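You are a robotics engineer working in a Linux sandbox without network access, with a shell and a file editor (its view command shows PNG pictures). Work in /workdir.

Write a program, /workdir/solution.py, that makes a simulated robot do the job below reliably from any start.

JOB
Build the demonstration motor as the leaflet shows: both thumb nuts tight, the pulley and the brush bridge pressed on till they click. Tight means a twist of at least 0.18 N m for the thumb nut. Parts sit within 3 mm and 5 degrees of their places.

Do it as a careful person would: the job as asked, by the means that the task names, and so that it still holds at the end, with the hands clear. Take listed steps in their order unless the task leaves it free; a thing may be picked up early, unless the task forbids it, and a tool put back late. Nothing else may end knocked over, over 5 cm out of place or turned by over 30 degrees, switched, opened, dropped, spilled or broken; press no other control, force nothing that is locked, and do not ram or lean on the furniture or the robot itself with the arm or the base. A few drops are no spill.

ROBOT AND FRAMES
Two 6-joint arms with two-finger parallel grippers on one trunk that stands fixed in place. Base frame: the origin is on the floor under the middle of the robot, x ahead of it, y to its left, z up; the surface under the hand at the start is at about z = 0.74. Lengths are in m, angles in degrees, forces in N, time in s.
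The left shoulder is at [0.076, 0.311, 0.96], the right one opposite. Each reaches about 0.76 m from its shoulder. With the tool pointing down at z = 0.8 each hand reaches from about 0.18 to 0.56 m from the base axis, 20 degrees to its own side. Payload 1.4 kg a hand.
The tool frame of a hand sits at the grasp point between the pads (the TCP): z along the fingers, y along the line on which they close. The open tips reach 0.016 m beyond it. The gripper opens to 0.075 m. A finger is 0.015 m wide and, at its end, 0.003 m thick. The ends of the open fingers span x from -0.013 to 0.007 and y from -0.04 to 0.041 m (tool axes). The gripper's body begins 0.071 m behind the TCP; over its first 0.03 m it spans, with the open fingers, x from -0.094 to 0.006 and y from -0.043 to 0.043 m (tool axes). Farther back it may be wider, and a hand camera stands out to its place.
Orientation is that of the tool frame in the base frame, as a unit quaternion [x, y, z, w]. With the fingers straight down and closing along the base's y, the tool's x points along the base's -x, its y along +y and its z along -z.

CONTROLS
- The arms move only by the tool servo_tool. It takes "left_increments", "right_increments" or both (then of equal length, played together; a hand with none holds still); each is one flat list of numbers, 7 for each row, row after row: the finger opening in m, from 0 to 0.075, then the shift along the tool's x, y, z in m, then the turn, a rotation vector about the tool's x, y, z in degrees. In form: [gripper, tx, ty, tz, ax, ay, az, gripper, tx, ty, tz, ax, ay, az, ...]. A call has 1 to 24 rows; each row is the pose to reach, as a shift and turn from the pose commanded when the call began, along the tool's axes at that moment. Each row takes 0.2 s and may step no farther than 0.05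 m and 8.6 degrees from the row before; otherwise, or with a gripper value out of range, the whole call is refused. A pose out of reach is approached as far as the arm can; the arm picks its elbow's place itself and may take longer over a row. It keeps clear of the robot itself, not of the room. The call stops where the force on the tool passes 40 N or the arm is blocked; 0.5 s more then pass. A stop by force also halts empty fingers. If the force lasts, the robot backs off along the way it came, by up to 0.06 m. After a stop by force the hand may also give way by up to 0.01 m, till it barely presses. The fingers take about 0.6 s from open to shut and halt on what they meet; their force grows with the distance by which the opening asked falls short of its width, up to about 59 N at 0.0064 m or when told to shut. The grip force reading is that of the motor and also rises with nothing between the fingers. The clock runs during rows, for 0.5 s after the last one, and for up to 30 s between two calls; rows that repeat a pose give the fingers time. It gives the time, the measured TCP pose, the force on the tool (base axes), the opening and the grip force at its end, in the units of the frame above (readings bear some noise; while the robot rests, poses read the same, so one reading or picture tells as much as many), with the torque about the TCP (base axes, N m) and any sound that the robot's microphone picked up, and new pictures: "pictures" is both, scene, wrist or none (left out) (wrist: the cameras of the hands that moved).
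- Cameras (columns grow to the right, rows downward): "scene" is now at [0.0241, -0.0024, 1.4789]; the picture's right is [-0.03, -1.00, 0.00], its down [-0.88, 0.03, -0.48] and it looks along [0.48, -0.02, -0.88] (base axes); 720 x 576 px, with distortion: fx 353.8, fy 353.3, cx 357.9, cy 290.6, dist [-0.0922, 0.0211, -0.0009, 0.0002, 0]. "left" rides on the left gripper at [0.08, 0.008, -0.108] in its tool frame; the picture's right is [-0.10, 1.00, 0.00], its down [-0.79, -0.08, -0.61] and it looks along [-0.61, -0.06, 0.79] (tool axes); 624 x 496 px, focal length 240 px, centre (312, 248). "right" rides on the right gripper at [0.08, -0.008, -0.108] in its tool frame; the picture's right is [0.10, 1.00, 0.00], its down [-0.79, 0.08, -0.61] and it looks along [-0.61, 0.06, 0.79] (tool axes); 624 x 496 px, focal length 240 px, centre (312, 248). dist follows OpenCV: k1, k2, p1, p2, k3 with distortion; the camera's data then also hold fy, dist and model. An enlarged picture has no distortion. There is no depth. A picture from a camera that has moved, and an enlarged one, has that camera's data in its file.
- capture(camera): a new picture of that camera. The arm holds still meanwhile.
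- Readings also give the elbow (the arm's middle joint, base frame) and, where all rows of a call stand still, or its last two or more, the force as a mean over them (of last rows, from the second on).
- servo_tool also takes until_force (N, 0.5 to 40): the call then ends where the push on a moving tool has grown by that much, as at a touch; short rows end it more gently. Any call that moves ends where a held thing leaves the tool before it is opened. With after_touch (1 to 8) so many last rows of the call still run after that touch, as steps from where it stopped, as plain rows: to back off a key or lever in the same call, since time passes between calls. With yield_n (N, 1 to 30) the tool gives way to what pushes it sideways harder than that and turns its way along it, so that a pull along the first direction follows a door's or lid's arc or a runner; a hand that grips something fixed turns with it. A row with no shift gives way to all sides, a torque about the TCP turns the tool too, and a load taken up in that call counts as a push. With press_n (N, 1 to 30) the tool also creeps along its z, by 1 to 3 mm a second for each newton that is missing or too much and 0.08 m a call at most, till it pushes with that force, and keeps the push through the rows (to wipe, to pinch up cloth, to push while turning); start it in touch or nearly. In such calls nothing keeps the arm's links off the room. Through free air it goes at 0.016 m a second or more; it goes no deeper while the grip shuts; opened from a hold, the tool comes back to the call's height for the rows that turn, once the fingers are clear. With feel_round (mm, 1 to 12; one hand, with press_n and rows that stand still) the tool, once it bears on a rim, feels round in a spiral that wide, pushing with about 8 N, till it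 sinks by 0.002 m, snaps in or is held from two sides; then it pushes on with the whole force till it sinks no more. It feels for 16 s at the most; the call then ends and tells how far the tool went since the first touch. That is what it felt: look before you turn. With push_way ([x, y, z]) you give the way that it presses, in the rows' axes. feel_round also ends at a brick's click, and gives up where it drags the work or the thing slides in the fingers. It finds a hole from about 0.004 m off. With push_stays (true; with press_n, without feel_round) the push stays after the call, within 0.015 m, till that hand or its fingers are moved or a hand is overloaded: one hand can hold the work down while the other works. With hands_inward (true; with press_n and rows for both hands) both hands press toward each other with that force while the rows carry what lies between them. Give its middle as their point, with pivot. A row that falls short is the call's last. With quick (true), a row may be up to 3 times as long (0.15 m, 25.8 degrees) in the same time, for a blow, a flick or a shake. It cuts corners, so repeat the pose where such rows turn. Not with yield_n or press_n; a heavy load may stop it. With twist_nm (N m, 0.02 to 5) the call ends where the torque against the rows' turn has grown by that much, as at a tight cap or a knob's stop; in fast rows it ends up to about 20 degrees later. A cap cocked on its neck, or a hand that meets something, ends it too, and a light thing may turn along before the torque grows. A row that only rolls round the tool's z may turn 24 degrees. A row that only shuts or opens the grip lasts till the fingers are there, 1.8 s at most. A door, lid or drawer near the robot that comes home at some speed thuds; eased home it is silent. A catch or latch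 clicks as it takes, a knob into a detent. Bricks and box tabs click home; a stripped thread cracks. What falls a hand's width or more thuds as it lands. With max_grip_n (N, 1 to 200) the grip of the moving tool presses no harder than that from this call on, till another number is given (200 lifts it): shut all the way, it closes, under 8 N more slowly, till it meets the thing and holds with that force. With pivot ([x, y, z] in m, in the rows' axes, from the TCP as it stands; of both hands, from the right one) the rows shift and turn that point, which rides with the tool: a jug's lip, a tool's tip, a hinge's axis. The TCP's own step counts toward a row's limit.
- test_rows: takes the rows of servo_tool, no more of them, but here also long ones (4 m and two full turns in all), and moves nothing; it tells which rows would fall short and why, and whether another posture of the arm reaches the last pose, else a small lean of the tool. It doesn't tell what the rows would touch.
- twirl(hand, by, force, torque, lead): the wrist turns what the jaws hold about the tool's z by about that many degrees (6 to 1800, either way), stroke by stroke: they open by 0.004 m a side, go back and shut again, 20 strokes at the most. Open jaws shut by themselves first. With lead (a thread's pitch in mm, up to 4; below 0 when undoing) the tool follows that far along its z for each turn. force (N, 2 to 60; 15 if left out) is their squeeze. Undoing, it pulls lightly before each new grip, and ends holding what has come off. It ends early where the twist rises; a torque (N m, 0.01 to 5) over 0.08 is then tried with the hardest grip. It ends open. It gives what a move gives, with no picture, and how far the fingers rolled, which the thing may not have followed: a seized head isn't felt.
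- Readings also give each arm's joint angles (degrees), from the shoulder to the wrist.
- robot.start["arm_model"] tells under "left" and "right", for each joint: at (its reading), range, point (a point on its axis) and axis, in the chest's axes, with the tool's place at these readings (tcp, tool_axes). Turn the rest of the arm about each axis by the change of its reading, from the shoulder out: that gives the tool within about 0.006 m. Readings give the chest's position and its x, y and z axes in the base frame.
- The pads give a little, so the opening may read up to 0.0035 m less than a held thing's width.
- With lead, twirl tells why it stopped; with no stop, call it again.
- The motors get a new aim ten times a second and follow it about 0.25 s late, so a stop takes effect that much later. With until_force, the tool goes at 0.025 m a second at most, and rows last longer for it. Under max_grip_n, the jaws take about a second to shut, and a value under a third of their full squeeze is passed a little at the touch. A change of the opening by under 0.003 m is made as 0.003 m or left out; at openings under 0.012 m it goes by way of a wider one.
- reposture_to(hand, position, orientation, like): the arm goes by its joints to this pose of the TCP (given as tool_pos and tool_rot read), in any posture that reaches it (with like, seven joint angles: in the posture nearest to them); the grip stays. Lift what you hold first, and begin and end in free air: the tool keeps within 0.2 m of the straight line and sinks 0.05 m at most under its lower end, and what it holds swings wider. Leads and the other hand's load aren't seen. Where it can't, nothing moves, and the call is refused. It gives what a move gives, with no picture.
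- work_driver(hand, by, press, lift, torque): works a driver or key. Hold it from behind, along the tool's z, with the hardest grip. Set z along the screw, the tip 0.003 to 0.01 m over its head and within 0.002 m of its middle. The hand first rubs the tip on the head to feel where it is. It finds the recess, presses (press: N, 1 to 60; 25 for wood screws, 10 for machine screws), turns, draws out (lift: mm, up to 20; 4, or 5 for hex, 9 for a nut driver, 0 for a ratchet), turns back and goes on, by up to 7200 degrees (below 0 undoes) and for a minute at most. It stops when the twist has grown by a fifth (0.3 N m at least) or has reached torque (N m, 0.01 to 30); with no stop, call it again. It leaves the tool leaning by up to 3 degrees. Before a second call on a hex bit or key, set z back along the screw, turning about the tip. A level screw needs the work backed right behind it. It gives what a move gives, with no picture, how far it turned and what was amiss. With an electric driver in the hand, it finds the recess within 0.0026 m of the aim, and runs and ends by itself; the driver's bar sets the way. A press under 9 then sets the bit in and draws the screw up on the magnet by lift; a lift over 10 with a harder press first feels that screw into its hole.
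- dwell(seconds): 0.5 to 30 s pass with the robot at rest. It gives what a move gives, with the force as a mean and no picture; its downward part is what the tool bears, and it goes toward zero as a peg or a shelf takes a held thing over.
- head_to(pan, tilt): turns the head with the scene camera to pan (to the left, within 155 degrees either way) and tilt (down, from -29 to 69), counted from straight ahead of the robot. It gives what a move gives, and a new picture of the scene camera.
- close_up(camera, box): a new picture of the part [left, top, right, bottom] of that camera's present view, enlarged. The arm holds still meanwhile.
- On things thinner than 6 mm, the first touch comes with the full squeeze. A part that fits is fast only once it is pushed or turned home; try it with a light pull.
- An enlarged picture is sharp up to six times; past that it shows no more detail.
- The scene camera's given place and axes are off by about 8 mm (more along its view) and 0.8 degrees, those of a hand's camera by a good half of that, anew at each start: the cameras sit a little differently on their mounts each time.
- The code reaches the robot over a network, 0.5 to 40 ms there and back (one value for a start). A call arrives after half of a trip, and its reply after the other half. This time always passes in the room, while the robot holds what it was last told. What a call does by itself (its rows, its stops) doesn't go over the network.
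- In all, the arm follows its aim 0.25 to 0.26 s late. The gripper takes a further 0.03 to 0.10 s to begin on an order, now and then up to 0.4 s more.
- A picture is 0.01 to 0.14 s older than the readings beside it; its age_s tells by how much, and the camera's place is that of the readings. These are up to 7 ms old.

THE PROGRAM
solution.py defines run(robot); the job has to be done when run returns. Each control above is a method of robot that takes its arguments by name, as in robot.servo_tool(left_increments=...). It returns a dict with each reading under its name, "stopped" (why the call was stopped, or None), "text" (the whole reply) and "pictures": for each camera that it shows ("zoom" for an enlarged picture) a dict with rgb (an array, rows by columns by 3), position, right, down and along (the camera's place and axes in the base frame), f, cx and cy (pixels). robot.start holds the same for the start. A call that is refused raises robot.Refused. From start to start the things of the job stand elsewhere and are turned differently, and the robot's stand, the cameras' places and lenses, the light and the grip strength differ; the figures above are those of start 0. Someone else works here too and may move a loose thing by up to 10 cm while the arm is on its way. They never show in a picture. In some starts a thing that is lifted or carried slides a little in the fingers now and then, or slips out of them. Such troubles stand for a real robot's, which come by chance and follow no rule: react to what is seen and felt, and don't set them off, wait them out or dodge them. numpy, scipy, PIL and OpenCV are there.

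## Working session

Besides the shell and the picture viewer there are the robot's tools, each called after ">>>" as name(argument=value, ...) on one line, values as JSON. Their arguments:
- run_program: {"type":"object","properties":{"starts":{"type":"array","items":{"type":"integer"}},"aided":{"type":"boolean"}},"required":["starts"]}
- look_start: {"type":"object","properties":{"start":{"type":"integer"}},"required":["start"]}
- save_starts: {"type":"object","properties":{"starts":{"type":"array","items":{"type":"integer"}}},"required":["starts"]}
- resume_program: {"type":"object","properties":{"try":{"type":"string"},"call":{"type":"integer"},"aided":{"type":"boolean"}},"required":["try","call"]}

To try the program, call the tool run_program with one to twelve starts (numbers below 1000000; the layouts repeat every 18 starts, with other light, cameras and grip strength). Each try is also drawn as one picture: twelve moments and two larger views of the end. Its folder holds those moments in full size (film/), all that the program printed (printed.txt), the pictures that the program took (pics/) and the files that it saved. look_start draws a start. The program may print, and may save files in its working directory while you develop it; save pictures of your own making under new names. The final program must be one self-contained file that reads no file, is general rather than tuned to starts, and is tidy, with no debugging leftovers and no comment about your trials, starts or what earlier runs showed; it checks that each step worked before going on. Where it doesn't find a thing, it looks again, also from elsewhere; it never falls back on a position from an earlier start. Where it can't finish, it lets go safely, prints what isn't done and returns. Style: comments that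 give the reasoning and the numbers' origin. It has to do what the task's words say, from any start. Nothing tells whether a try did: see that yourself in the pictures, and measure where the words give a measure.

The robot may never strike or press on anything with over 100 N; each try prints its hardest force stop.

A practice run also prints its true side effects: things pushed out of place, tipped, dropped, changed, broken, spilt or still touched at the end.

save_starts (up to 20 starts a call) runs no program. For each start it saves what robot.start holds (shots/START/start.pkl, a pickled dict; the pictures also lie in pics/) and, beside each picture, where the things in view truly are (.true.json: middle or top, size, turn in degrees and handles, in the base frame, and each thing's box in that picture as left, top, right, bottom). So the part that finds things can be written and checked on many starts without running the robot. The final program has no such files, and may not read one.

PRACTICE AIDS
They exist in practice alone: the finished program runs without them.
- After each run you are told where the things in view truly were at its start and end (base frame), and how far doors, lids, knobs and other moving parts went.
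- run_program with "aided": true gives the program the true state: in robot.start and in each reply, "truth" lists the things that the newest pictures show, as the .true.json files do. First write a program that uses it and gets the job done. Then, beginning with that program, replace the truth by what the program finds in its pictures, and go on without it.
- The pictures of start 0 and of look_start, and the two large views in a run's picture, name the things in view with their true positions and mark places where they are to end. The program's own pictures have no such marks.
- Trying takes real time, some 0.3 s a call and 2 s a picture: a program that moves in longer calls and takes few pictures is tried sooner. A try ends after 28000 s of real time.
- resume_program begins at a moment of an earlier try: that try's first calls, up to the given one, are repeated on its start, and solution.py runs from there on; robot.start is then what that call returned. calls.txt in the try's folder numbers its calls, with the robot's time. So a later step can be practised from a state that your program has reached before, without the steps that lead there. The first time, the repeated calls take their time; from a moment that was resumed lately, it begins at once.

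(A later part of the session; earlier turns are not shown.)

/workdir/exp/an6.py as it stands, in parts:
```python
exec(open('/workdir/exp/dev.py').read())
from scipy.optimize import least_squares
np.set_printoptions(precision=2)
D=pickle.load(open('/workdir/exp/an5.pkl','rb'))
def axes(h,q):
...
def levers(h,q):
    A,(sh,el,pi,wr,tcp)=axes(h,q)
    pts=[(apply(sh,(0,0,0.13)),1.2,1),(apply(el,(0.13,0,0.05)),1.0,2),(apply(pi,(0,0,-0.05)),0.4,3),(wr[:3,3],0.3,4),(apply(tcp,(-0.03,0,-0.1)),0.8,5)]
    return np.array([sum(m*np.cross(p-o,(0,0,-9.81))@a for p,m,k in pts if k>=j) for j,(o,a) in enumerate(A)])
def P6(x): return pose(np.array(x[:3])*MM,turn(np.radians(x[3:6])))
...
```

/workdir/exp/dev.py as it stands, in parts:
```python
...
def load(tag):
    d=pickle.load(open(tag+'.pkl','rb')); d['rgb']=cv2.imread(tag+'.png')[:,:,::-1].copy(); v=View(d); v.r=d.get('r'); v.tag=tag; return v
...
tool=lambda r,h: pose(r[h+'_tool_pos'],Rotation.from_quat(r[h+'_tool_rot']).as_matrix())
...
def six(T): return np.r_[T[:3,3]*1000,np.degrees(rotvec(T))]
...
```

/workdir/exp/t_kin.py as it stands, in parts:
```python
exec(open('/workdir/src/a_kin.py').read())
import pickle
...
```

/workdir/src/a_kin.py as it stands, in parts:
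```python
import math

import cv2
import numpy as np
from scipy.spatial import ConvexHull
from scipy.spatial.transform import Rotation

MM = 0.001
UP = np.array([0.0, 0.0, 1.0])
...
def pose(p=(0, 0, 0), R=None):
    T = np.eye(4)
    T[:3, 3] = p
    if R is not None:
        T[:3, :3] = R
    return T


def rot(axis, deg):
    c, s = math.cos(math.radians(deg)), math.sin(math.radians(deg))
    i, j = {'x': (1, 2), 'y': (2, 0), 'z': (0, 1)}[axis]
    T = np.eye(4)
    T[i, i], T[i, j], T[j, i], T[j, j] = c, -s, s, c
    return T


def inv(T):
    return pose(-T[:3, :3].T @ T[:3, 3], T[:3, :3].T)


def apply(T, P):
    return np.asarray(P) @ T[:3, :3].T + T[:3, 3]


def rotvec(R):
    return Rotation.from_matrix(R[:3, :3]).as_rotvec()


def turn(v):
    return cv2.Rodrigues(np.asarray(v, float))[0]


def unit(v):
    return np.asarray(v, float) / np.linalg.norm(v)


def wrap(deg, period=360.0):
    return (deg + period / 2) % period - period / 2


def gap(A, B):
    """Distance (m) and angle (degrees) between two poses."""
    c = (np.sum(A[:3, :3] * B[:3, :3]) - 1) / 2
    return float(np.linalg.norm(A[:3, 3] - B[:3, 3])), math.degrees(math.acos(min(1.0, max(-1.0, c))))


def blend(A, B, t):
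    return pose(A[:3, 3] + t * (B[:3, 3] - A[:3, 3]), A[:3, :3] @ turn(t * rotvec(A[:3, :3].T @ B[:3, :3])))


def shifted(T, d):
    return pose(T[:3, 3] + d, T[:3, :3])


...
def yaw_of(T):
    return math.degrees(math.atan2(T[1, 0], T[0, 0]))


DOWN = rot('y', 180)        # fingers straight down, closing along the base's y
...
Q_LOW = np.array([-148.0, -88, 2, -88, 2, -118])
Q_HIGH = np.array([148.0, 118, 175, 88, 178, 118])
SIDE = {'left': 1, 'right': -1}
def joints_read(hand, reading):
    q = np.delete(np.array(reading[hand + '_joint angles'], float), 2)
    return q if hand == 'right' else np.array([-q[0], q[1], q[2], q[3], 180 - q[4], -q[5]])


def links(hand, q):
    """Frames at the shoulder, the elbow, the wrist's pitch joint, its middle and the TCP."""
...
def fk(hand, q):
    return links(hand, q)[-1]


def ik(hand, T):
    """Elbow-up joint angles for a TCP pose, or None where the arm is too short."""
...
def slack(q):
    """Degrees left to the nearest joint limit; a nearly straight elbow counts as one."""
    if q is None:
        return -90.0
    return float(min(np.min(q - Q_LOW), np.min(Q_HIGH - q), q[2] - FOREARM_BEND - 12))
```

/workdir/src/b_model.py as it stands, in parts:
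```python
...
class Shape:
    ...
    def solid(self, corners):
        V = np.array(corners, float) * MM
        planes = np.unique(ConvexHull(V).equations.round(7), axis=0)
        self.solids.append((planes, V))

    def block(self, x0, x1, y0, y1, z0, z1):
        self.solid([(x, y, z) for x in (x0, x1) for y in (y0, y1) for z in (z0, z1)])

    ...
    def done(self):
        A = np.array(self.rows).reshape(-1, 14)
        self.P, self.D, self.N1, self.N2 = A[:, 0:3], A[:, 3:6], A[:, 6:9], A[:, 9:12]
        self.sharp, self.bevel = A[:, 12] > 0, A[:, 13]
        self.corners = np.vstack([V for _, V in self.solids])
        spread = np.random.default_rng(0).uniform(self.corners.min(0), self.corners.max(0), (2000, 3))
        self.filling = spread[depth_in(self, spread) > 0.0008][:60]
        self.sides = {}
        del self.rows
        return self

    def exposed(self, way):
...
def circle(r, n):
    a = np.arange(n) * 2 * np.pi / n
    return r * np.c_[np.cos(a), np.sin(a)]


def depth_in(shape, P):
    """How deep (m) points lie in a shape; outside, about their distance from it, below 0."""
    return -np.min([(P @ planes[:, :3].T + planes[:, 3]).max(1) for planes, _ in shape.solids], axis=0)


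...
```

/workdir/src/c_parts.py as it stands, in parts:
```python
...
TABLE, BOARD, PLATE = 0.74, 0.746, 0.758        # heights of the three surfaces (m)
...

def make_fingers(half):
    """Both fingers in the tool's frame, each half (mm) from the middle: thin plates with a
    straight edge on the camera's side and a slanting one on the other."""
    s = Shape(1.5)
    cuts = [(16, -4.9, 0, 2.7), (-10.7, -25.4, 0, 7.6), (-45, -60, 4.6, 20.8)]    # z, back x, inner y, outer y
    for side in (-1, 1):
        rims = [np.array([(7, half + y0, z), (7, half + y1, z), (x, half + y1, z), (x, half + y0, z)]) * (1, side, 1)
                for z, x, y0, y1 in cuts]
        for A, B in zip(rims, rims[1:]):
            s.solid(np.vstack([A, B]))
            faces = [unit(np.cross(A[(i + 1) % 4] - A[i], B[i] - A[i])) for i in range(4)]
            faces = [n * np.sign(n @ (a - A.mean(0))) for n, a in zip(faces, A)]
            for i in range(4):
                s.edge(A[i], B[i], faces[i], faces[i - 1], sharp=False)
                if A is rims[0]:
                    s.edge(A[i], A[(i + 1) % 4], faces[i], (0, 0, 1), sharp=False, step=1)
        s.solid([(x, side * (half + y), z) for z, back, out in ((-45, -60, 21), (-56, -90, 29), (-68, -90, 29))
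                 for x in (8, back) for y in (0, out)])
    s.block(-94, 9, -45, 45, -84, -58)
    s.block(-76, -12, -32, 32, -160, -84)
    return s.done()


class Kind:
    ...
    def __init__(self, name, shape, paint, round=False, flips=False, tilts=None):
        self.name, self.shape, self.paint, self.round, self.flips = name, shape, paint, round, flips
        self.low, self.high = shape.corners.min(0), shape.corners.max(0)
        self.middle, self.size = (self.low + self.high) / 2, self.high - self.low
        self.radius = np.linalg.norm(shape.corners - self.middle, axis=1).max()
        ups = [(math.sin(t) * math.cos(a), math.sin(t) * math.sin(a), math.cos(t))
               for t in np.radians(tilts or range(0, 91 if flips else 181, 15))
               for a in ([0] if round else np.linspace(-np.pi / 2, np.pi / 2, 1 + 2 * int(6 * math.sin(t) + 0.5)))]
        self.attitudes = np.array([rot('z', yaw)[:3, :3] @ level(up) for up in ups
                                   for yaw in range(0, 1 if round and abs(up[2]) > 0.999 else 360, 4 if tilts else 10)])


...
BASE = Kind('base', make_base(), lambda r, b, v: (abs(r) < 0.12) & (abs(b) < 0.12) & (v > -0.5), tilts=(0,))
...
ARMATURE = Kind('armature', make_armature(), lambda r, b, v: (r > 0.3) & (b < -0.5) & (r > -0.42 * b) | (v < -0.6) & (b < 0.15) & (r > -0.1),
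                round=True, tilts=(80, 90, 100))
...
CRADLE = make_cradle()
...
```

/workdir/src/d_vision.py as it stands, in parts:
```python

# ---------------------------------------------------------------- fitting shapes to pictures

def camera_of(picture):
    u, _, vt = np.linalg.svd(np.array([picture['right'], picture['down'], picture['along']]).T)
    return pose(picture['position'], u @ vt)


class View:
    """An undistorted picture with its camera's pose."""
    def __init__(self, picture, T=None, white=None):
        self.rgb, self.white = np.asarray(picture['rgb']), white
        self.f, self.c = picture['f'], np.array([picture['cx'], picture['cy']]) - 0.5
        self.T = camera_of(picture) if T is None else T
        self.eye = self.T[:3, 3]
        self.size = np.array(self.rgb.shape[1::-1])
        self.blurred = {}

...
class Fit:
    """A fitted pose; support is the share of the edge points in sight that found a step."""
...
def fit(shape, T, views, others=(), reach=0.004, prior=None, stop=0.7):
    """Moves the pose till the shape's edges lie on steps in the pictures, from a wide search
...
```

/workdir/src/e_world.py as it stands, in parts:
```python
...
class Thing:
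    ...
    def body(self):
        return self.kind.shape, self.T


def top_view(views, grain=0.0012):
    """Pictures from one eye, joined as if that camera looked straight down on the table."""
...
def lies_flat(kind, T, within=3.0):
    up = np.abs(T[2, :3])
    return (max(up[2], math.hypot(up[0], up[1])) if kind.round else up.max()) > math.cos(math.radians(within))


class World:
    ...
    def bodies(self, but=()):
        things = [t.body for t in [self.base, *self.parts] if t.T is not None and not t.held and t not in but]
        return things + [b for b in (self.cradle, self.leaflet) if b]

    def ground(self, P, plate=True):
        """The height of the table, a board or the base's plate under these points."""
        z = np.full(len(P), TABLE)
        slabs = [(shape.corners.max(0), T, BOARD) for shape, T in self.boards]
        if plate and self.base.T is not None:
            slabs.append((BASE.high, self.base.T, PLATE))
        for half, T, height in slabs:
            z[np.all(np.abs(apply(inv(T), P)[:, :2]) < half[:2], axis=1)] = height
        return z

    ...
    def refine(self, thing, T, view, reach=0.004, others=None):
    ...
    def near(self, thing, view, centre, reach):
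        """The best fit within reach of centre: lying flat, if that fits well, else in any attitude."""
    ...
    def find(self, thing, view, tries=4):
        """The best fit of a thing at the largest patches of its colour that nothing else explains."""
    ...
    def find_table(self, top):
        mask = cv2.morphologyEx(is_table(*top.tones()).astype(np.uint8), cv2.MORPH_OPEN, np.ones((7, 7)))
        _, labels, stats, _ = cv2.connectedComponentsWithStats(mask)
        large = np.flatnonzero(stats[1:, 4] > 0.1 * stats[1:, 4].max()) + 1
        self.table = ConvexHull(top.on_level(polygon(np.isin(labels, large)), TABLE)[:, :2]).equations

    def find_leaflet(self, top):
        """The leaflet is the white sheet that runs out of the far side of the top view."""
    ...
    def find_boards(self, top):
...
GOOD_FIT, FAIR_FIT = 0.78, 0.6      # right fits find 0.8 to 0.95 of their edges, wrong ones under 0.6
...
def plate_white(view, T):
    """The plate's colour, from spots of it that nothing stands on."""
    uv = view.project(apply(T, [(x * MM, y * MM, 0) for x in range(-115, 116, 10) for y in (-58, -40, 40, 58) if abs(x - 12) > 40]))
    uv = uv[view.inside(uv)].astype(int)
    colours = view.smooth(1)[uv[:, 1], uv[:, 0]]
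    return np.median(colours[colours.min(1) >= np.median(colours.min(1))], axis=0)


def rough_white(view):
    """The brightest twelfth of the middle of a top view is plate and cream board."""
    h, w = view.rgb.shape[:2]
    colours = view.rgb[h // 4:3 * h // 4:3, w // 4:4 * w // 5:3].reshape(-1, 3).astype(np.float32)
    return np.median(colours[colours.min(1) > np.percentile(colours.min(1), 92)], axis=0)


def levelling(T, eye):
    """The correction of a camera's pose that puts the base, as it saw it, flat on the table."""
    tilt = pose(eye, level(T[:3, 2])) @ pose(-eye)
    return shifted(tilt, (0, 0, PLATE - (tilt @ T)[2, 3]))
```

View /tmp/a.png

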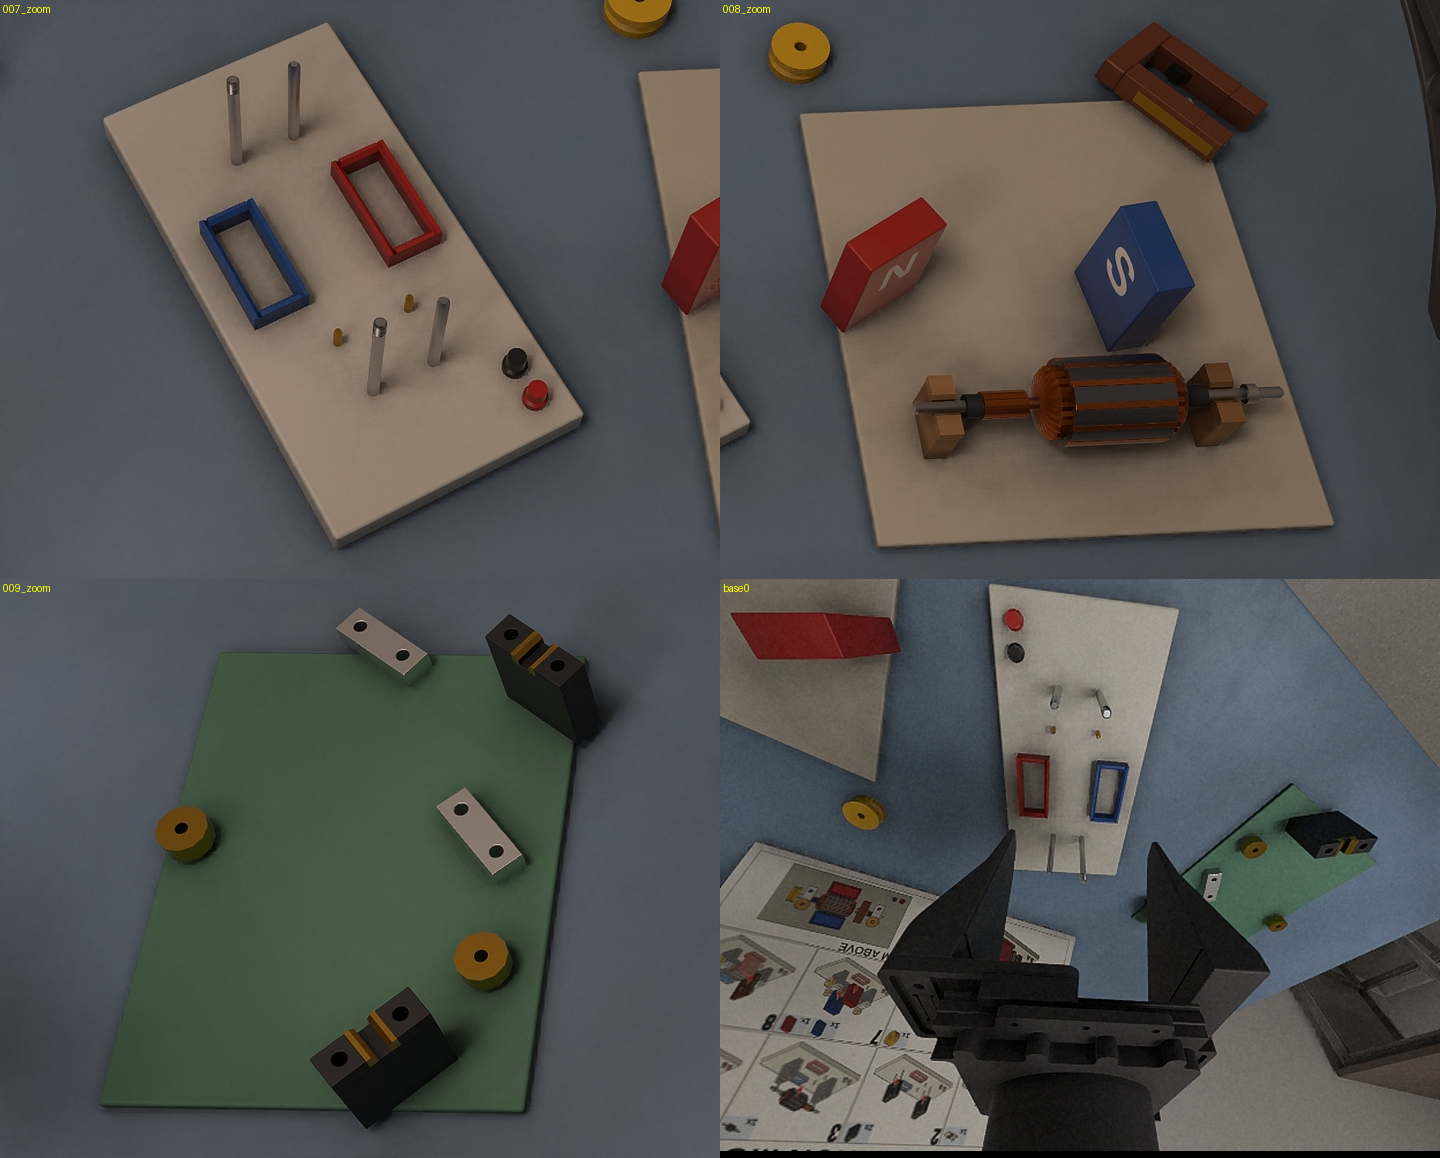

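```bash
cd /workdir && cat exp/an5.py && python3 - <<'E'
exec(open('/workdir/exp/dev.py').read())
for s in (13,14,15):
  for h in SIDE:
    for i in (0,5):
        v=load(f'runs/007_start{s}/{h}{i}'); T=tool(v.r,h); print(s,h,(ik(h,T)-joints_read(h,v.r)).round(2),six(inv(T)@v.T).round(2),v.r['chest position'])
E
```

```text
exec(open('/workdir/exp/dev.py').read())
out={}
for s in range(13,18):
    R=f'/workdir/runs/007_start{s}/'
    t=[t for t in pickle.load(open(R+'scene.pkl','rb'))['r']['truth'] if t['name']=='motor base'][0]
    T0=pose((*t['centre'][:2],PLATE))@rot('z',t['yaw'])
    for h in SIDE:
        rows=[]
        for i in range(16):
            v=load(R+f'{h}{i}'); Tt=tool(v.r,h); oth=[(make_fingers(37.5),Tt)] if i==0 else [(oth[0][0],Tt)]
            best=None
            for a in ((0,0,0),(3,0,0),(-3,0,0),(0,3,0),(0,-3,0),(3,3,0),(-3,-3,0),(3,-3,0),(-3,3,0),(6,0,0),(-6,0,0),(0,6,0),(0,-6,0)):
                D=v.T@pose((0,0,0),turn(np.radians(a)))@inv(v.T)
                F=fit(BASE,D@T0,[v],oth,reach=0.012)
                if best is None or F.support>best.support: best=F
                if best.support>0.78: break
            rows.append(dict(q=joints_read(h,v.r),cam=inv(Tt)@v.T,tool=Tt,CB=inv(v.T)@best.T,sup=best.support,n=best.count,info=best.info,camT=v.T,F=np.array(v.r[h+'_ft_force'])))
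        out[s,h]=(T0,rows); print(s,h,' '.join('%.2f'%r['sup'] for r in rows))
pickle.dump(out,open('/workdir/exp/an5.pkl','wb'))
13 left [-0.04 -0.02 -0.03  0.06  0.04 -0.02] [  79.42    7.76 -108.68  -28.49  -31.48   91.74] [0.0001, -0.0001, 0.96]
13 left [-0.02  0.09 -0.04  0.07  0.05  0.02] [  79.57    7.9  -108.52  -28.52  -31.4    91.78] [0.0001, -0.0001, 0.96]
13 right [-0.03  0.    0.02 -0.05 -0.02 -0.03] [  79.92   -6.69 -108.32  -30.57  -27.66   81.09] [0.0001, -0.0001, 0.96]
13 right [ 0.01 -0.03  0.06 -0.1   0.01 -0.03] [  79.21   -8.68 -108.51  -30.62  -27.73   81.09] [0.0001, -0.0001, 0.96]
14 left [-0.03  0.03 -0.02  0.03 -0.02  0.07] [  80.56    7.27 -108.57  -28.56  -31.38   91.7 ] [-0.0001, -0.0, 0.9599]
14 left [-0.05 -0.1   0.1  -0.05  0.04 -0.02] [  79.37    7.67 -109.23  -28.41  -31.25   91.81] [-0.0001, -0.0, 0.9599]
14 right [-0.02  0.02 -0.07  0.08  0.02 -0.04] [  80.29   -8.19 -109.04  -30.62  -27.64   81.12] [-0.0001, -0.0, 0.9599]
14 right [ 0.04 -0.06  0.12 -0.1   0.11  0.01] [  79.86   -7.75 -109.29  -30.63  -27.64   81.12] [-0.0001, -0.0, 0.9599]
15 left [0.05 0.03 0.04 0.01 0.02 0.02] [  80.58    7.05 -108.53  -28.43  -31.37   91.79] [0.0, 0.0002, 0.9599]
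15 left [ 0.06  0.02 -0.12  0.12  0.02 -0.03] [  79.9     7.15 -108.01  -28.47  -31.4    91.85] [0.0, 0.0002, 0.9599]
15 right [ 0.06 -0.1   0.05 -0.07  0.11  0.11] [  79.25   -7.29 -108.24  -30.66  -27.75   81.1 ] [0.0, 0.0001, 0.9599]
15 right [-0.02  0.11 -0.09  0.04 -0.02 -0.04] [  79.25   -7.31 -108.8   -30.56  -27.79   81.08] [0.0, 0.0001, 0.9599]
```

```bash
cd /workdir && python3 - <<'E'
exec(open('/workdir/exp/dev.py').read())
for h in SIDE:
    A=[];B=[];C=[]
    for s in range(13,18):
      for i in range(16):
        v=load(f'runs/007_start{s}/{h}{i}'); T=tool(v.r,h); J=fk(h,joints_read(h,v.r)); A.append(six(inv(J)@T)); B.append(six(inv(J)@v.T)); C.append(six(inv(T)@v.T))
    for n,X in (('tool-fk',A),('cam-fk',B),('cam-tool',C)): print(h,n,np.mean(X,0).round(3),np.std(X,0).round(3))
    print(np.corrcoef(np.array(A)[:,0],np.array(B)[:,0])[0,1])
d=pickle.load(open('runs/007_start13/left3.pkl','rb')); print({k:v for k,v in d.items() if k!='r'}); print(d['r']['left_tool_rot'],d['r']['left_tool_pos'],d['r']['left_joint angles'])
E
python3 - <<'E'
import numpy as np
np.set_printoptions(precision=2,suppress=True,linewidth=170)
o=np.load('/workdir/runs/009_start0/fr.npy')
print(np.c_[o[:40:2,0,:6],o[:40:2,0,12:18]])
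E
```

```text
left tool-fk [ 0.019  0.034  0.015 -0.008  0.004 -0.001] [0.239 0.27  0.264 0.057 0.06  0.061]
left cam-fk [  79.595    7.799 -108.469  -28.461  -31.362   91.775] [0.639 0.582 0.377 0.064 0.057 0.049]
left cam-tool [  79.584    7.78  -108.478  -28.458  -31.371   91.773] [0.628 0.609 0.366 0.055 0.066 0.051]
0.28086554561539606
right tool-fk [ 0.056  0.026 -0.008  0.003  0.005  0.002] [0.242 0.201 0.219 0.07  0.061 0.052]
right cam-fk [  79.798   -7.842 -108.76   -30.573  -27.737   81.089] [0.558 0.568 0.382 0.056 0.062 0.05 ]
right cam-tool [  79.751   -7.876 -108.745  -30.579  -27.739   81.087] [0.543 0.567 0.361 0.062 0.058 0.046]
0.29512788094963666
{'position': array([0.3123, 0.0984, 1.0863]), 'right': array([ 0.5984, -0.7482,  0.2864]), 'down': array([-0.8012, -0.5605,  0.2097]), 'along': array([ 0.0036, -0.3549, -0.9349]), 'f': 239.7, 'cx': 312.0, 'cy': 248.0, 'age_s': 0.031}
[0.883, 0.393, 0.246, 0.075] [0.3149, 0.0515, 0.9595] [63.1, 10.3, 0.0, 107.3, 51.5, 117.9, -71.7]
[[ 0.    0.    0.    0.    0.    0.    0.2  -0.8   0.98  0.02  0.4  -0.4 ]
 [ 0.16  0.16  0.2   0.4   0.4   0.5   0.3  -0.4   0.68  0.12  0.5   0.5 ]
 [ 0.32  0.32  0.4   0.8   0.8   1.    0.3  -0.5   0.68  0.32  0.6   0.8 ]
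 [ 0.48  0.48  0.6   1.2   1.2   1.5   0.4  -0.4   0.68  0.62  0.7   1.3 ]
 [ 0.64  0.64  0.8   1.6   1.6   2.    0.5  -0.1   0.68  1.22  1.2   2.  ]
 [ 0.8   0.8   1.    2.    2.    2.5   0.6   0.2   0.88  1.82  1.5   2.1 ]
 [ 0.96  0.96  1.2   2.4   2.4   3.    0.7   0.3   1.08  2.12  1.9   2.5 ]
 [ 1.12  1.12  1.4   2.8   2.8   3.5   0.9   0.4   1.08  2.42  2.3   3.  ]
 [ 1.12  1.12  1.4   2.8   2.8   3.5   0.9   0.5   1.38  2.62  2.5   3.3 ]
 [ 0.96  0.96  1.2   2.4   2.4   3.    0.9   0.5   1.38  2.52  2.4   3.2 ]
 [ 0.8   0.8   1.    2.    2.    2.5   0.8   0.6   1.38  2.22  2.4   2.9 ]
 [ 0.64  0.64  0.8   1.6   1.6   2.    0.7   0.5   1.38  1.92  1.8   2.1 ]
 [ 0.48  0.48  0.6   1.2   1.2   1.5   0.7   0.5   1.08  1.72  1.8   1.9 ]
 [ 0.32  0.32  0.4   0.8   0.8   1.    0.5   0.5   0.98  1.22  1.1   1.3 ]
 [ 0.16  0.16  0.2   0.4   0.4   0.5   0.3   0.5   0.68  0.92  0.7   0.5 ]
 [ 0.    0.    0.    0.    0.    0.    0.2   0.5   0.48  0.52  0.3   0.2 ]
 [-0.16 -0.16 -0.2  -0.4  -0.4  -0.5  -0.1   0.4   0.38 -0.08  0.    0.  ]
 [-0.32 -0.32 -0.4  -0.8  -0.8  -1.   -0.1   0.2   0.18 -0.58 -0.3  -0.6 ]
 [-0.48 -0.48 -0.6  -1.2  -1.2  -1.5  -0.3   0.2  -0.32 -0.68 -0.8  -1.1 ]
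 [-0.64 -0.64 -0.8  -1.6  -1.6  -2.   -0.5   0.1  -0.42 -0.98 -1.4  -1.9 ]]
```

```bash
cd /workdir && cat > exp/an10.py <<'E'
exec(open('/workdir/exp/an6.py').read().split("if __name__")[0])
G=np.array([0,.089,.056,.5,.55,0])
CAM={h:pose(np.mean([r['cam'][:3,3] for k in D if k[1]==h for r in D[k][1]],0),Rotation.from_matrix([r['cam'][:3,:3] for k in D if k[1]==h for r in D[k][1]]).mean().as_matrix()) for h in SIDE}
print({h:(c[:3,3]*1000,Rotation.from_matrix(c[:3,:3]).as_euler('xyz',degrees=True),Rotation.from_matrix(c[:3,:3]).as_euler('XYZ',degrees=True),Rotation.from_matrix(c[:3,:3]).as_euler('ZYZ',degrees=True)) for h,c in CAM.items()})
for mode in ('joints+cam','joints','tool','camonly','mix'):
    allR=[]
    for key,(T0,rows) in D.items():
        h=key[1]; rows=[r for r in rows if r['sup']>0.76]
        for r in rows:
            r['qq']={'joints+cam':r['q'],'joints':r['q'],'tool':ik(h,r['tool']),'camonly':ik(h,r['camT']@inv(CAM[h])),'mix':(r['q']+ik(h,r['tool']))/2}[mode]; r['tau']=levers(h,r['q'])
        def res(x):
            out=[]
            for r in rows:
                B=fk(h,r['qq']+x[:6]+G*r['tau'])@(r['cam'] if mode=='joints+cam' else CAM[h])@P6(x[6:12])@r['CB']; Tt=pose(T0[:3,3]+x[12:15]*MM,turn(np.radians([0,0,x[15]]))@T0[:3,:3])
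                out.append(np.r_[(B[:3,3]-Tt[:3,3])*1000/0.6,np.degrees(rotvec(B@inv(Tt)))/0.2])
            return np.array(out)
        pr=np.r_[[3]*6,[4]*3,[0.5]*3,[30]*3,0.3]
        x=least_squares(lambda x:np.r_[res(x).ravel(),x/pr],np.zeros(16),loss='soft_l1').x; allR.append(res(x))
    R=np.vstack(allR)*[.6,.6,.6,.2,.2,.2]; print(mode,len(R),np.median(np.abs(R),0)*1.48)
E
python3 exp/an10.py
```

```text
{'left': (array([  79.58,    7.78, -108.48]), array([-37.75,   0.01,  95.6 ]), array([  4.31, -37.54,  97.07]), array([-174.41,   37.75,  -89.99])), 'right': (array([  79.75,   -7.88, -108.74]), array([-37.76,  -0.01,  84.4 ]), array([ -4.31, -37.55,  82.93]), array([174.41,  37.76, -90.01]))}
joints+cam 112 [0.64 0.66 0.71 0.27 0.29 0.18]
joints 112 [0.68 0.72 0.8  0.26 0.3  0.22]
tool 112 [0.63 0.76 0.81 0.27 0.32 0.26]
camonly 112 [0.6  0.81 0.72 0.27 0.31 0.22]
mix 112 [0.65 0.77 0.82 0.27 0.31 0.23]
```

```bash
cd /workdir && python3 - <<'E'
import re
p='src/b_model.py'; s=open(p).read()
s=s.replace("""        self.sides = {}
        del self.rows
        return self
""","""        self.low, self.high = self.corners.min(0), self.corners.max(0)
        seams = np.vstack([np.linspace(V[i], V[j], 2 + int(np.linalg.norm(V[i] - V[j]) / 0.006)) for _, V in self.solids
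                           for face in ConvexHull(V).simplices for i, j in zip(face, np.roll(face, 1))])
        seams = seams[np.unique(np.rint(seams / 0.004), axis=0, return_index=True)[1]]
        self.skin = np.vstack([self.corners, seams[depth_in(self, seams) < 0.0005]])
        self.sides = {}
        del self.rows
        return self
""")
s+='''

def clearance(A, B, far=0.03):
    """The gap (m) between two (shape, pose) pairs, up to far; below 0 where they overlap."""
    least = far
    for (a, S), (b, T) in ((A, B), (B, A)):
        P = apply(inv(T) @ S, a.skin)
        P = P[np.all((P > b.low - far) & (P < b.high + far), axis=1)]
        if len(P):
            least = min(least, -depth_in(b, P).max())
    return least
'''
open(p,'w').write(s)
p='src/c_parts.py'; s=open(p).read()
s=s.replace('''def make_fingers(half):
    """Both fingers in the tool's frame, each half (mm) from the middle: thin plates with a
    straight edge on the camera's side and a slanting one on the other."""''','''@functools.lru_cache(maxsize=None)
def make_hand(half, camera=True):
    """The hand in the tool's frame, each finger half (mm) from the middle: they are thin plates
    with a straight edge on the camera's side and a slanting one on the other."""''')
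s=s.replace('''    s.block(-76, -12, -32, 32, -160, -84)
    return s.done()''','''    s.block(-76, -12, -32, 32, -160, -84)
    if camera:
        s.solid([(x, y, z) for y in (-30, 30) for x, z in ((-12, -100), (64, -118), (98, -91), (114, -112), (80, -145), (-12, -145))])
    return s.done()''')
s=s.replace("self.low, self.high = shape.corners.min(0), shape.corners.max(0)","self.low, self.high = shape.low, shape.high")
open(p,'w').write(s)
p='src/a_kin.py'; s=open(p).read()
s=s.replace("import math\n","import functools\nimport math\n").replace("from scipy.spatial import ConvexHull\n","from scipy.optimize import least_squares\nfrom scipy.spatial import ConvexHull\n")
open(p,'w').write(s)
E
cat > src/f_arm.py <<'E'


# ---------------------------------------------------------------- the arms
# The numbers below were measured by comparing the readings with what the hand cameras saw.

GIVE = np.array([0, 0.089, 0.056, 0.5, 0.55, 0])        # degrees that each joint bends per N m
BAND = np.array([0.17, 0.45, 0.3, 0.25, 0.3, 0.25])     # degrees by which friction holds it back
# What differs from start to start: six joint offsets (degrees), the shift of the scene camera's
# frame against the arm's (mm), and the hand camera's shift (mm) and turn (degrees) on its mount.
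ERRORS = np.r_[0.5, -0.9, 0, 0, 0, 0, [0] * 9]
ERROR_SPREAD = np.r_[1.3, 0.7, 0.9, 3, 2.5, 3, 10, 10, 4, [3.5] * 3, [0.5] * 3]
MOUNT = {hand: pose((0.0797, 0.0078 * k, -0.1086)) @ rot('z', 90 + 5.6 * k) @ rot('x', -37.75) for hand, k in SIDE.items()}
OPEN = 0.075


class Trouble(Exception):
    """A step didn't go as planned."""


def sag(hand, q):
    """How far the joints bend under the arm's own weight, taken as five point masses (kg)."""
    shoulder, elbow, pitch, wrist, tcp = links(hand, q)
    places = np.array([apply(shoulder, (0, 0, 0.13)), apply(elbow, (0.13, 0, 0.05)), apply(pitch, (0, 0, -0.05)),
                       wrist[:3, 3], apply(tcp, (-0.03, 0, -0.1))])
    weights = 9.81 * np.array([1.2, 1.0, 0.4, 0.3, 0.8])
    torques = np.zeros(6)
    for j, (T, axis) in enumerate(((shoulder, shoulder[:3, 1]), (elbow, elbow[:3, 1]), (pitch, pitch[:3, 1]), (wrist, -wrist[:3, 0]))):
        lever = weights[j:] @ (places[j:] - T[:3, 3])
        torques[j + 1] = lever[0] * axis[1] - lever[1] * axis[0]
    return GIVE * torques


def small_pose(x):
    return pose(x[:3] * MM, turn(np.radians(x[3:])))


def eased(n):
    t = np.arange(1, n + 1) / n
    return 0.3 * t + 0.7 * t * t * (3 - 2 * t)


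class Arm:
    """One arm. Its poses are true ones, in the frame of the scene camera; its joint angles are
    those that the motors read."""

    def __init__(self, robot, hand):
        self.robot, self.hand, self.errors = robot, hand, ERRORS.copy()
        self.opening, self.load, self.grasp = OPEN, None, None      # grasp: the load's pose in the tool
        self.lead = {1: BAND.copy(), -1: -BAND}                     # command less reading, by the way a joint goes
        self.take(robot.start)
        self.command = self.q.copy()

    def take(self, reply):
        self.reply = reply
        read = pose(reply[self.hand + '_tool_pos'], Rotation.from_quat(reply[self.hand + '_tool_rot']).as_matrix())
        q, finer = joints_read(self.hand, reply), ik(self.hand, read)
        self.q = finer if finer is not None and np.abs(finer - q).max() < 0.5 else q
        self.width = reply[self.hand + '_grip_width']
        self.force = np.array(reply.get(self.hand + '_mean force', reply[self.hand + '_ft_force']))

    # ---- where the hand truly is

    def pose_at(self, q, errors=None, bent=None):
        errors = self.errors if errors is None else errors
        T = fk(self.hand, q + errors[:6] + (sag(self.hand, q) if bent is None else bent))
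        return shifted(T, self.offset(errors))

    def offset(self, errors):
        """The joint offsets move the TCP least near this working posture."""
        key = errors[:9].tobytes()
        if getattr(self, 'offset_of', None) != key:
            q = ik(self.hand, pose((0.38, 0.3 * SIDE[self.hand], 0.8)) @ DOWN)
            self.offset_of = key
            self.shift = (fk(self.hand, q) - fk(self.hand, q + errors[:6] + sag(self.hand, q)))[:3, 3] + errors[6:9] * MM
        return self.shift

    def joints_for(self, T):
        q = ik(self.hand, shifted(T, -self.offset(self.errors)))
        if q is not None:
            q = q - self.errors[:6]
            return q - sag(self.hand, q)

    def reaches(self, T, spare=2.0):
        return slack(self.joints_for(T)) > spare

    @property
    def T(self):
        return self.pose_at(self.q)

    @property
    def mount(self):
        return MOUNT[self.hand] @ small_pose(self.errors[9:])

    def shape(self, opening=None, camera=True):
        return make_hand(round((self.width if opening is None else opening) / MM) / 2, camera)

    def calibrate(self, sightings, fingers):
        """Fits the errors to sightings, each (joints, a thing's pose in the camera's frame, its
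        pose on the table), and to the fit of the fingers in the camera's frame."""
        bends = [sag(self.hand, q) for q, _, _ in sightings]

        def misses(x):
            mount, out = MOUNT[self.hand] @ small_pose(x[9:]), [(x - ERRORS) / ERROR_SPREAD]
            for (q, seen, true), bent in zip(sightings, bends):
                T = self.pose_at(q, x, bent) @ mount @ seen
                out += [(T[:3, 3] - true[:3, 3]) / 0.0008, np.degrees(rotvec(T @ inv(true))) / 0.3]
            if fingers is not None:
                T = mount @ fingers
                out += [T[:3, 3] / 0.0003, np.degrees(rotvec(T)) / 0.5]
            return np.concatenate(out)
        self.errors = least_squares(misses, self.errors, loss='soft_l1', f_scale=2, x_scale=ERROR_SPREAD).x
        return misses(self.errors)[len(ERRORS):]

    # ---- pictures

    def look(self, P=None, half=0.05, white=None):
        """A picture of the hand's camera: all of it, or enlarged to half (m) round a point."""
        camera = self.T @ self.mount
        if P is not None:
            X = apply(inv(camera), P)
            u, w = (312, 248) + 240 * X[:2] / max(X[2], 0.03), max(42, 240 * half / max(X[2], 0.03))
            if w < 220:
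                u = np.clip(u, (1.26 * w, w), (624 - 1.26 * w, 496 - w))
                box = [int(v) for v in (u[0] - 1.26 * w, u[1] - w, u[0] + 1.26 * w, u[1] + w)]
                return View(self.robot.close_up(camera=self.hand, box=box)['pictures']['zoom'], camera, white)
        return View(self.robot.capture(camera=self.hand)['pictures'][self.hand], camera, white)

    # ---- moving

    def commands(self, path):
        """The command for each joint vector of a path: it leads by what friction takes away."""
        at, command, way, out = self.q, self.command, np.zeros(6), []
        for q in path:
            moves = np.abs(q - at) > 0.06
            way = np.where(moves, np.sign(q - at), way)
            command = np.where(moves, q + np.where(way > 0, self.lead[1], self.lead[-1]), command)
            at = np.where(moves, q, at)
            out.append(np.clip(command, Q_LOW, Q_HIGH))
        return out, way

    def send(self, commands, **how):
        """Plays joint commands as rows, split where a step would be longer than a row may be."""
        steps, last = [], self.command
        for q in commands:
            d, a = gap(fk(self.hand, last), fk(self.hand, q))
            n = 1 + int(max(d / 0.046, a / 8.0))
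            steps += [last + (q - last) * (i + 1) / n for i in range(n)]
            last = q
        for i in range(0, len(steps), 24):
            back, rows = inv(fk(self.hand, self.command)), []
            for q in steps[i:i + 24]:
                D = back @ fk(self.hand, q)
                rows += [self.opening, *D[:3, 3], *np.degrees(rotvec(D))]
            self.take(self.robot.servo_tool(**{self.hand + '_increments': [float(v) for v in rows]}, **how))
            self.command = steps[i:i + 24][-1]
            if self.reply['stopped'] or 'press_n' in how:
                self.command = self.q.copy()
                return self.reply['stopped']

    def follow(self, path, learn=True, **how):
        """Runs along joint vectors; returns why it was stopped, if it was."""
        commands, way = self.commands(path)
        stopped = self.send(commands, **how)
        if learn and not stopped:
            short = np.clip(path[-1] - self.q, -0.6, 0.6)
            for k in (-1, 1):
                self.lead[k] = np.clip(self.lead[k] + short * np.where(way == k, 0.6, 0.25 * np.abs(way)), k * BAND - 1.5, k * BAND + 1.5)
        return stopped

    def line(self, T, speed=0.06, start=None):
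        """Joint vectors along the straight way to T, at about this speed (m/s)."""
        start = self.T if start is None else start
        d, a = gap(start, T)
        path = [self.joints_for(blend(start, T, t)) for t in eased(1 + int(max(d, a * 0.003) / (0.2 * speed)))]
        if min(map(slack, path)) < -3:
            raise Trouble('a straight move leaves the %s arm\'s reach' % self.hand)
        return path

    def swing(self, q0, q1):
        A, B = fk(self.hand, q0), fk(self.hand, q1)
        n = 1 + int(max(gap(A, B)[0] / 0.028, np.abs(q1 - q0).max() / 5))
        return [q0 + (q1 - q0) * t for t in eased(n)]

    def settle(self, T, within=0.0006, tries=4):
        """Small corrections till the tool stands at T; returns what is left (m)."""
        for _ in range(tries):
            d, a = gap(self.T, T)
            if d < within and a < 700 * within:
                break
            self.follow([self.joints_for(T)])
        return gap(self.T, T)[0]

    def grip(self, opening, force=None):
        self.opening = opening
        self.send([self.command], **({'max_grip_n': force} if force else {}))
        return self.width
E
cat > src/g_cell.py <<'E'


# ---------------------------------------------------------------- looking and getting about

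class Cell:
    """The robot at its table: what it knows of the things there, and how its arms get round them."""

    def __init__(self, robot):
        self.robot, self.world = robot, World()
        self.arms = [Arm(robot, hand) for hand in SIDE]
        self.scene, self.levelled, self.white = None, np.eye(4), None

    # ---- free space

    def room(self, arm, T, opening=None, but=(), load=True, far=0.03):
        """The least gap (m) that the hand and its load would keep at this pose."""
        mine = [(arm.shape(opening), T)] + ([(arm.load.kind.shape, T @ arm.grasp)] if arm.load and load else [])
        return min(self.world.room(body, but, far) for body in mine)

    def route(self, arm, goal):
        """A way by the joints that keeps 15 mm off everything, or as much as its ends do."""
        def room(q):
            return self.room(arm, arm.pose_at(q), far=0.016)
        ends = [(arm.pose_at(q), min(0.015, room(q) - 0.001)) for q in (arm.q, goal)]

        def clear(q):
            T = arm.pose_at(q)
            return slack(q) > min(0, slack(arm.q) - 0.1) and room(q) >= min(0.015, *(r + 0.1 * gap(T, E)[0] for E, r in ends))
        rng, up = np.random.default_rng(0), np.array([0, -1, 0, 0.6, 0, 0])
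        routes = [[]] + [[arm.q + a * up, goal + b * up] for a, b in ((0, 8), (8, 0), (8, 8), (16, 16), (28, 28))]
        routes += [[q + rng.uniform(0, 30) * up + rng.normal(0, 10, 6) for q in (arm.q, goal)] for _ in range(40)]
        for via in routes:
            stops = [arm.q, *np.clip(np.reshape(via, (-1, 6)), Q_LOW + 1, Q_HIGH - 1), goal]
            path = [q for a, b in zip(stops, stops[1:]) for q in arm.swing(a, b)]
            if all(clear(q) and clear((p + q) / 2) for p, q in zip([arm.q] + path, path)):
                return path
        raise Trouble('no free way for the %s arm' % arm.hand)

    def travel(self, arm, goal):
        """Goes to a pose or to joint angles, round whatever is in the way."""
        q = arm.joints_for(goal) if goal.ndim == 2 else goal
        if slack(q) < -3:
            raise Trouble('out of the %s arm\'s reach' % arm.hand)
        if np.abs(q - arm.q).max() > 1.5 and arm.follow(self.route(arm, q) + [q], learn=False):
            raise Trouble('the %s arm was stopped on its way' % arm.hand)

    def park(self, *arms):
        """Swings the arms out to the sides, where they hide nothing from the scene camera."""
        for arm in arms or self.arms:
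            self.travel(arm, np.array([60.0 * SIDE[arm.hand], 5, 95, 80, 90, 0]))

    # ---- the scene camera

    def zoom(self, P, half):
        """The scene camera's picture, enlarged to half (m) round a point."""
        X = apply(inv(self.levelled @ camera_of(self.scene)), P)
        x, f = X[:2] / X[2], self.scene['f']
        u, w = (self.scene['cx'], self.scene['cy']) + f * x * (1 + self.scene['dist'][0] * x @ x), f * half / X[2]
        box = np.clip([*(u - w), *(u + w)], 0, self.scene['rgb'].shape[1::-1] * 2).astype(int).tolist()
        picture = self.robot.close_up(camera='scene', box=box)['pictures']['zoom']
        return View(picture, self.levelled @ camera_of(picture), self.white)

    def overview(self):
        return top_view([self.zoom((0.41, y, PLATE), 0.33) for y in (0.22, -0.3)])

    def first_look(self):
        """Finds the base and levels the scene camera by it, then finds all that stays in place."""
        world = self.world
        self.park()
        self.scene = self.robot.head_to(pan=0, tilt=60)['pictures']['scene']
        top = self.overview()
        top.white = self.white = rough_white(top)
        world.find_table(top)
        world.find_leaflet(top)
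        found = world.find(world.base, top)
        if found.support < 0.45:
            raise Trouble('the base is not to be seen')
        view = self.zoom(found.T[:3, 3], 0.15)
        T = fit(BASE.shape, found.T, [view], reach=0.008).T
        self.levelled, self.white = levelling(T, view.eye) @ self.levelled, plate_white(view, T)
        world.base.T = levelling(T, view.eye) @ T
        top = self.overview()
        world.find_table(top)
        world.find_leaflet(top)
        world.find_boards(top)
        for part in world.parts:
            self.spot(part, top)

    def spot(self, part, top):
        """Searches the top view for a part, and fits it in an enlarged picture."""
        world, part.T = self.world, None
        found = world.find(part, top)
        if found.T is not None:
            middle = apply(found.T, part.kind.middle)
            view = self.zoom(middle, 0.11)
            found = world.refine(part, found.T, view)
            if found.support < 0.87 or not lies_flat(part.kind, found.T):
                found = max(found, world.near(part, view, middle, 0.012), key=lambda f: f.support)
            if found.support > FAIR_FIT:
                world.put(part, found.T)
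        return found.support

    # ---- the hand cameras

    def viewpoint(self, arm, P, distance, yaw, tilt, roll=0.0):
        """The tool pose from which the hand's camera sees a point a little above its fingers."""
        T = rot('z', yaw) @ DOWN @ rot('y', tilt) @ rot('x', roll)
        camera = T @ arm.mount
        return shifted(T, P - distance * unit(camera[:3, 2] - 0.33 * camera[:3, 1]) - camera[:3, 3])

    def calibrate(self, arm, count=5):
        """Looks at the base from several postures, as unlike as may be, to learn the arm's errors."""
        base, rng = self.world.base.T, np.random.default_rng(0)
        postures = []
        for _ in range(600):
            T = self.viewpoint(arm, base[:3, 3], rng.uniform(0.22, 0.3), -SIDE[arm.hand] * 35 + rng.uniform(-130, 130),
                               rng.uniform(-30, 40), rng.uniform(-30, 30))
            if arm.reaches(T, 6) and len(postures) < 50 and self.room(arm, T, far=0.05) > 0.045:
                postures.append(arm.joints_for(T))
        chosen = [min(postures, key=lambda q: abs(q[4] - 90) + abs(q[5]))]
        while len(chosen) < count:
            chosen.append(max(postures, key=lambda q: min(np.linalg.norm((q - c) * (1, 1, 1, 1, 1.5, 0.6)) for c in chosen)))
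        sightings, finger_views, fingers = [], [], None
        for q in chosen[:1] + sorted(chosen[1:], key=lambda q: q[5]):
            self.travel(arm, q)
            view = arm.look(base[:3, 3], 0.15)
            others = self.world.bodies([self.world.base]) + [(arm.shape(camera=False), arm.T)]
            best = Fit(None)
            # The wrist may be off by 6 degrees either way, so the fit starts from a ring of guesses.
            for a in np.vstack([(0, 0), circle(3.3, 6), circle(6.5, 12)]):
                guess = view.T @ small_pose(np.r_[0, 0, 0, a, 0]) @ inv(view.T) @ base
                best = max(best, fit(BASE.shape, guess, [view], others, 0.012), key=lambda f: f.support)
                if best.support > GOOD_FIT:
                    break
            if best.support > 0.7:
                sightings.append((arm.q, inv(view.T) @ best.T, base))
            if len(finger_views) < 3:
                finger_views.append(arm.look(apply(arm.T, (0, 0, -0.005)), 0.05))
                views = [View(v.picture, np.eye(4)) for v in finger_views]
                fingers = fit(arm.shape(camera=False), inv(MOUNT[arm.hand]), views, reach=0.008,
                              prior=(inv(MOUNT[arm.hand]), (0.004, 0.004, 0.004, 0.6, 0.6, 0.6)))
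            miss = arm.calibrate(sightings, fingers.T)
            log('cal', arm.hand, q.round(), '%.2f %.2f' % (best.support, fingers.support), arm.errors.round(1), np.abs(miss).max().round(1))
        if len(sightings) < 3:
            raise Trouble('the %s hand\'s camera doesn\'t find the base' % arm.hand)
E
python3 - <<'E'
p='/workdir/src/d_vision.py'; s=open(p).read()
s=s.replace("self.rgb, self.white = np.asarray(picture['rgb']), white","self.picture, self.rgb, self.white = picture, np.asarray(picture['rgb']), white")
open(p,'w').write(s)
p='/workdir/src/e_world.py'; s=open(p).read()
s=s.replace('''    def ground(self, P''','''    def put(self, part, T):
        part.T = T
        if part.kind is ARMATURE and self.cradle is None and abs(T[2, 3] - BOARD - 0.030) < 0.002:
            along = unit(T[:3, 2] * (1, 1, 0))
            self.cradle = CRADLE, pose(T[:3, 3], np.array([-UP, np.cross(along, -UP), along]).T)

    def room(self, body, but=(), far=0.03):
        """The least gap (m), up to far, between a (shape, pose) pair and everything else."""
        P = apply(body[1], body[0].corners)
        low, high = P.min(0) - far, P.max(0) + far
        least = min(far, P[:, 2].min() - TABLE)
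        for other in self.bodies(but) + self.boards:
            Q = apply(other[1], other[0].corners)
            if np.all(Q.max(0) > low) and np.all(Q.min(0) < high):
                least = min(least, clearance(body, other, far))
        return least

    def ground(self, P''')
open(p,'w').write(s)
E
cat > exp/k.py <<'E'

import time, pickle, os
np.set_printoptions(precision=3, suppress=True, linewidth=200)
LOG=open('log.txt','w')
def log(*a): print(*a,file=LOG,flush=True)
def six(T): return np.r_[T[:3,3]*1000,np.degrees(rotvec(T))].round(2)
def keep(v,tag,extra=None):
    cv2.imwrite(tag+'.png',v.rgb[:,:,::-1]); pickle.dump(dict(f=v.f,cx=v.c[0]+.5,cy=v.c[1]+.5,position=v.T[:3,3],right=v.T[:3,0],down=v.T[:3,1],along=v.T[:3,2],r=extra),open(tag+'.pkl','wb'))
def down(p,yaw=0,tilt=0): return pose(p)@rot('z',yaw)@DOWN@rot('y',tilt)
def short(r,h): return '|'.join(l for l in r['text'].split('\n') if not any(l.startswith(k) for k in ('chest','head',('left' if h=='right' else 'right'),h+'_elbow',h+'_tool_rot',h+'_joint')))
E
cat > exp/e7.py <<'E'
def run(robot):
    c=Cell(robot); t=time.process_time(); c.first_look(); log('look',time.process_time()-t,[p.T is not None for p in c.world.parts])
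    for arm in c.arms:
        c.calibrate(arm); log('cpu',time.process_time()-t)
        rng=np.random.default_rng(0)
        for i in range(5):
            T=down((rng.uniform(0.3,0.4),SIDE[arm.hand]*rng.uniform(0,0.2),0.89),-SIDE[arm.hand]*rng.uniform(-20,80))
            c.travel(arm,T); e=[six(inv(T)@arm.T)]
            for k in range(3): arm.follow([arm.joints_for(T)]); e.append(six(inv(T)@arm.T))
            T=shifted(T,(0,0,-0.02)); arm.follow(arm.line(T)); e.append(six(inv(T)@arm.T))
            for k in range(2): arm.follow([arm.joints_for(T)]); e.append(six(inv(T)@arm.T))
            log('set',' '.join('%.1f/%.1f'%(np.linalg.norm(x[:3]),np.linalg.norm(x[3:])) for x in e),arm.lead[1].round(2),arm.lead[-1].round(2))
        c.park(arm)
    arm=c.arms[1]; B=c.world.base.T
    opts=[]
    for yaw in (0,180):
        for tilt in range(-40,21,5):
            G=B@pose((0.012,0,0.003))@rot('z',yaw)@DOWN@rot('y',tilt)@pose((0,0,-0.016))
            if arm.reaches(G,5) and arm.reaches(shifted(G,(0,0,0.08)),3): opts.append((min(c.room(arm,G,0.066),0.002)-abs(tilt+10)*1e-5,yaw,tilt,G))
    _,yaw,tilt,G=max(opts,key=lambda o:o[0]); log('grasp',yaw,tilt,c.room(arm,G,0.066))
    arm.grip(0.066); c.travel(arm,shifted(G,(0,0,0.08))); arm.follow(arm.line(shifted(G,(0,0,0.02)))); arm.settle(shifted(G,(0,0,0.02)))
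    v=arm.look(apply(B,(0.012,0,0)),0.1); F=fit(BASE.shape,B,[v],[(arm.shape(camera=False),arm.T)]); log('base seen',F.support,six(inv(B)@F.T)); keep(v,'pre')
    G=shifted(G,(F.T@inv(B)@G-G)[:3,3]); arm.follow(arm.line(G,0.03)); log(short(arm.reply,'right')); arm.grip(0.0); log(short(arm.reply,'right')); keep(arm.look(),'grip')
    rel=inv(B)@arm.T
    arm.follow(arm.line(shifted(arm.T,(0,0,0.015)),0.03),learn=False); log(short(arm.reply,'right')); v=arm.look(); keep(v,'lift')
    F=fit(BASE.shape,arm.T@inv(rel),[v],[(arm.shape(camera=False),arm.T)],0.008); log('held',F.support,six(inv(B)@F.T))
    N=pose((0.35,B[1,3],PLATE+0.015))@rot('z',yaw_of(B)+35*np.sign(wrap(-90-yaw_of(B))))
    arm.follow(arm.line(N@rel,0.05),learn=False); log(short(arm.reply,'right'))
    arm.follow(arm.line(shifted(N,(0,0,-0.02))@rel,0.03),until_force=8); log(short(arm.reply,'right'))
    arm.grip(0.066); arm.follow(arm.line(shifted(arm.T,(0,0,0.08)))); c.park(arm)
E
cat > mk.sh <<'E'
#!/bin/bash
cat /workdir/src/*.py /workdir/exp/k.py "$@" > /workdir/solution.py && python3 -c "import ast;ast.parse(open('/workdir/solution.py').read())"
E
chmod +x mk.sh; ./mk.sh exp/e7.py; cd /tmp && time python3 -c "
exec(open('/workdir/solution.py').read())
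import time; t=time.time(); h=make_hand(20); print(time.time()-t,len(h.skin),len(BASE.shape.skin),len(ARMATURE.shape.skin)); print(MOUNT['right'])"
```

```text
0.034867286682128906 1305 1579 760
[[ 0.098 -0.787 -0.609  0.08 ]
 [ 0.995  0.077  0.06  -0.008]
 [ 0.    -0.612  0.791 -0.109]
 [ 0.     0.     0.     1.   ]]
real	0m2.493s
user	0m2.410s
sys	0m0.134s
```

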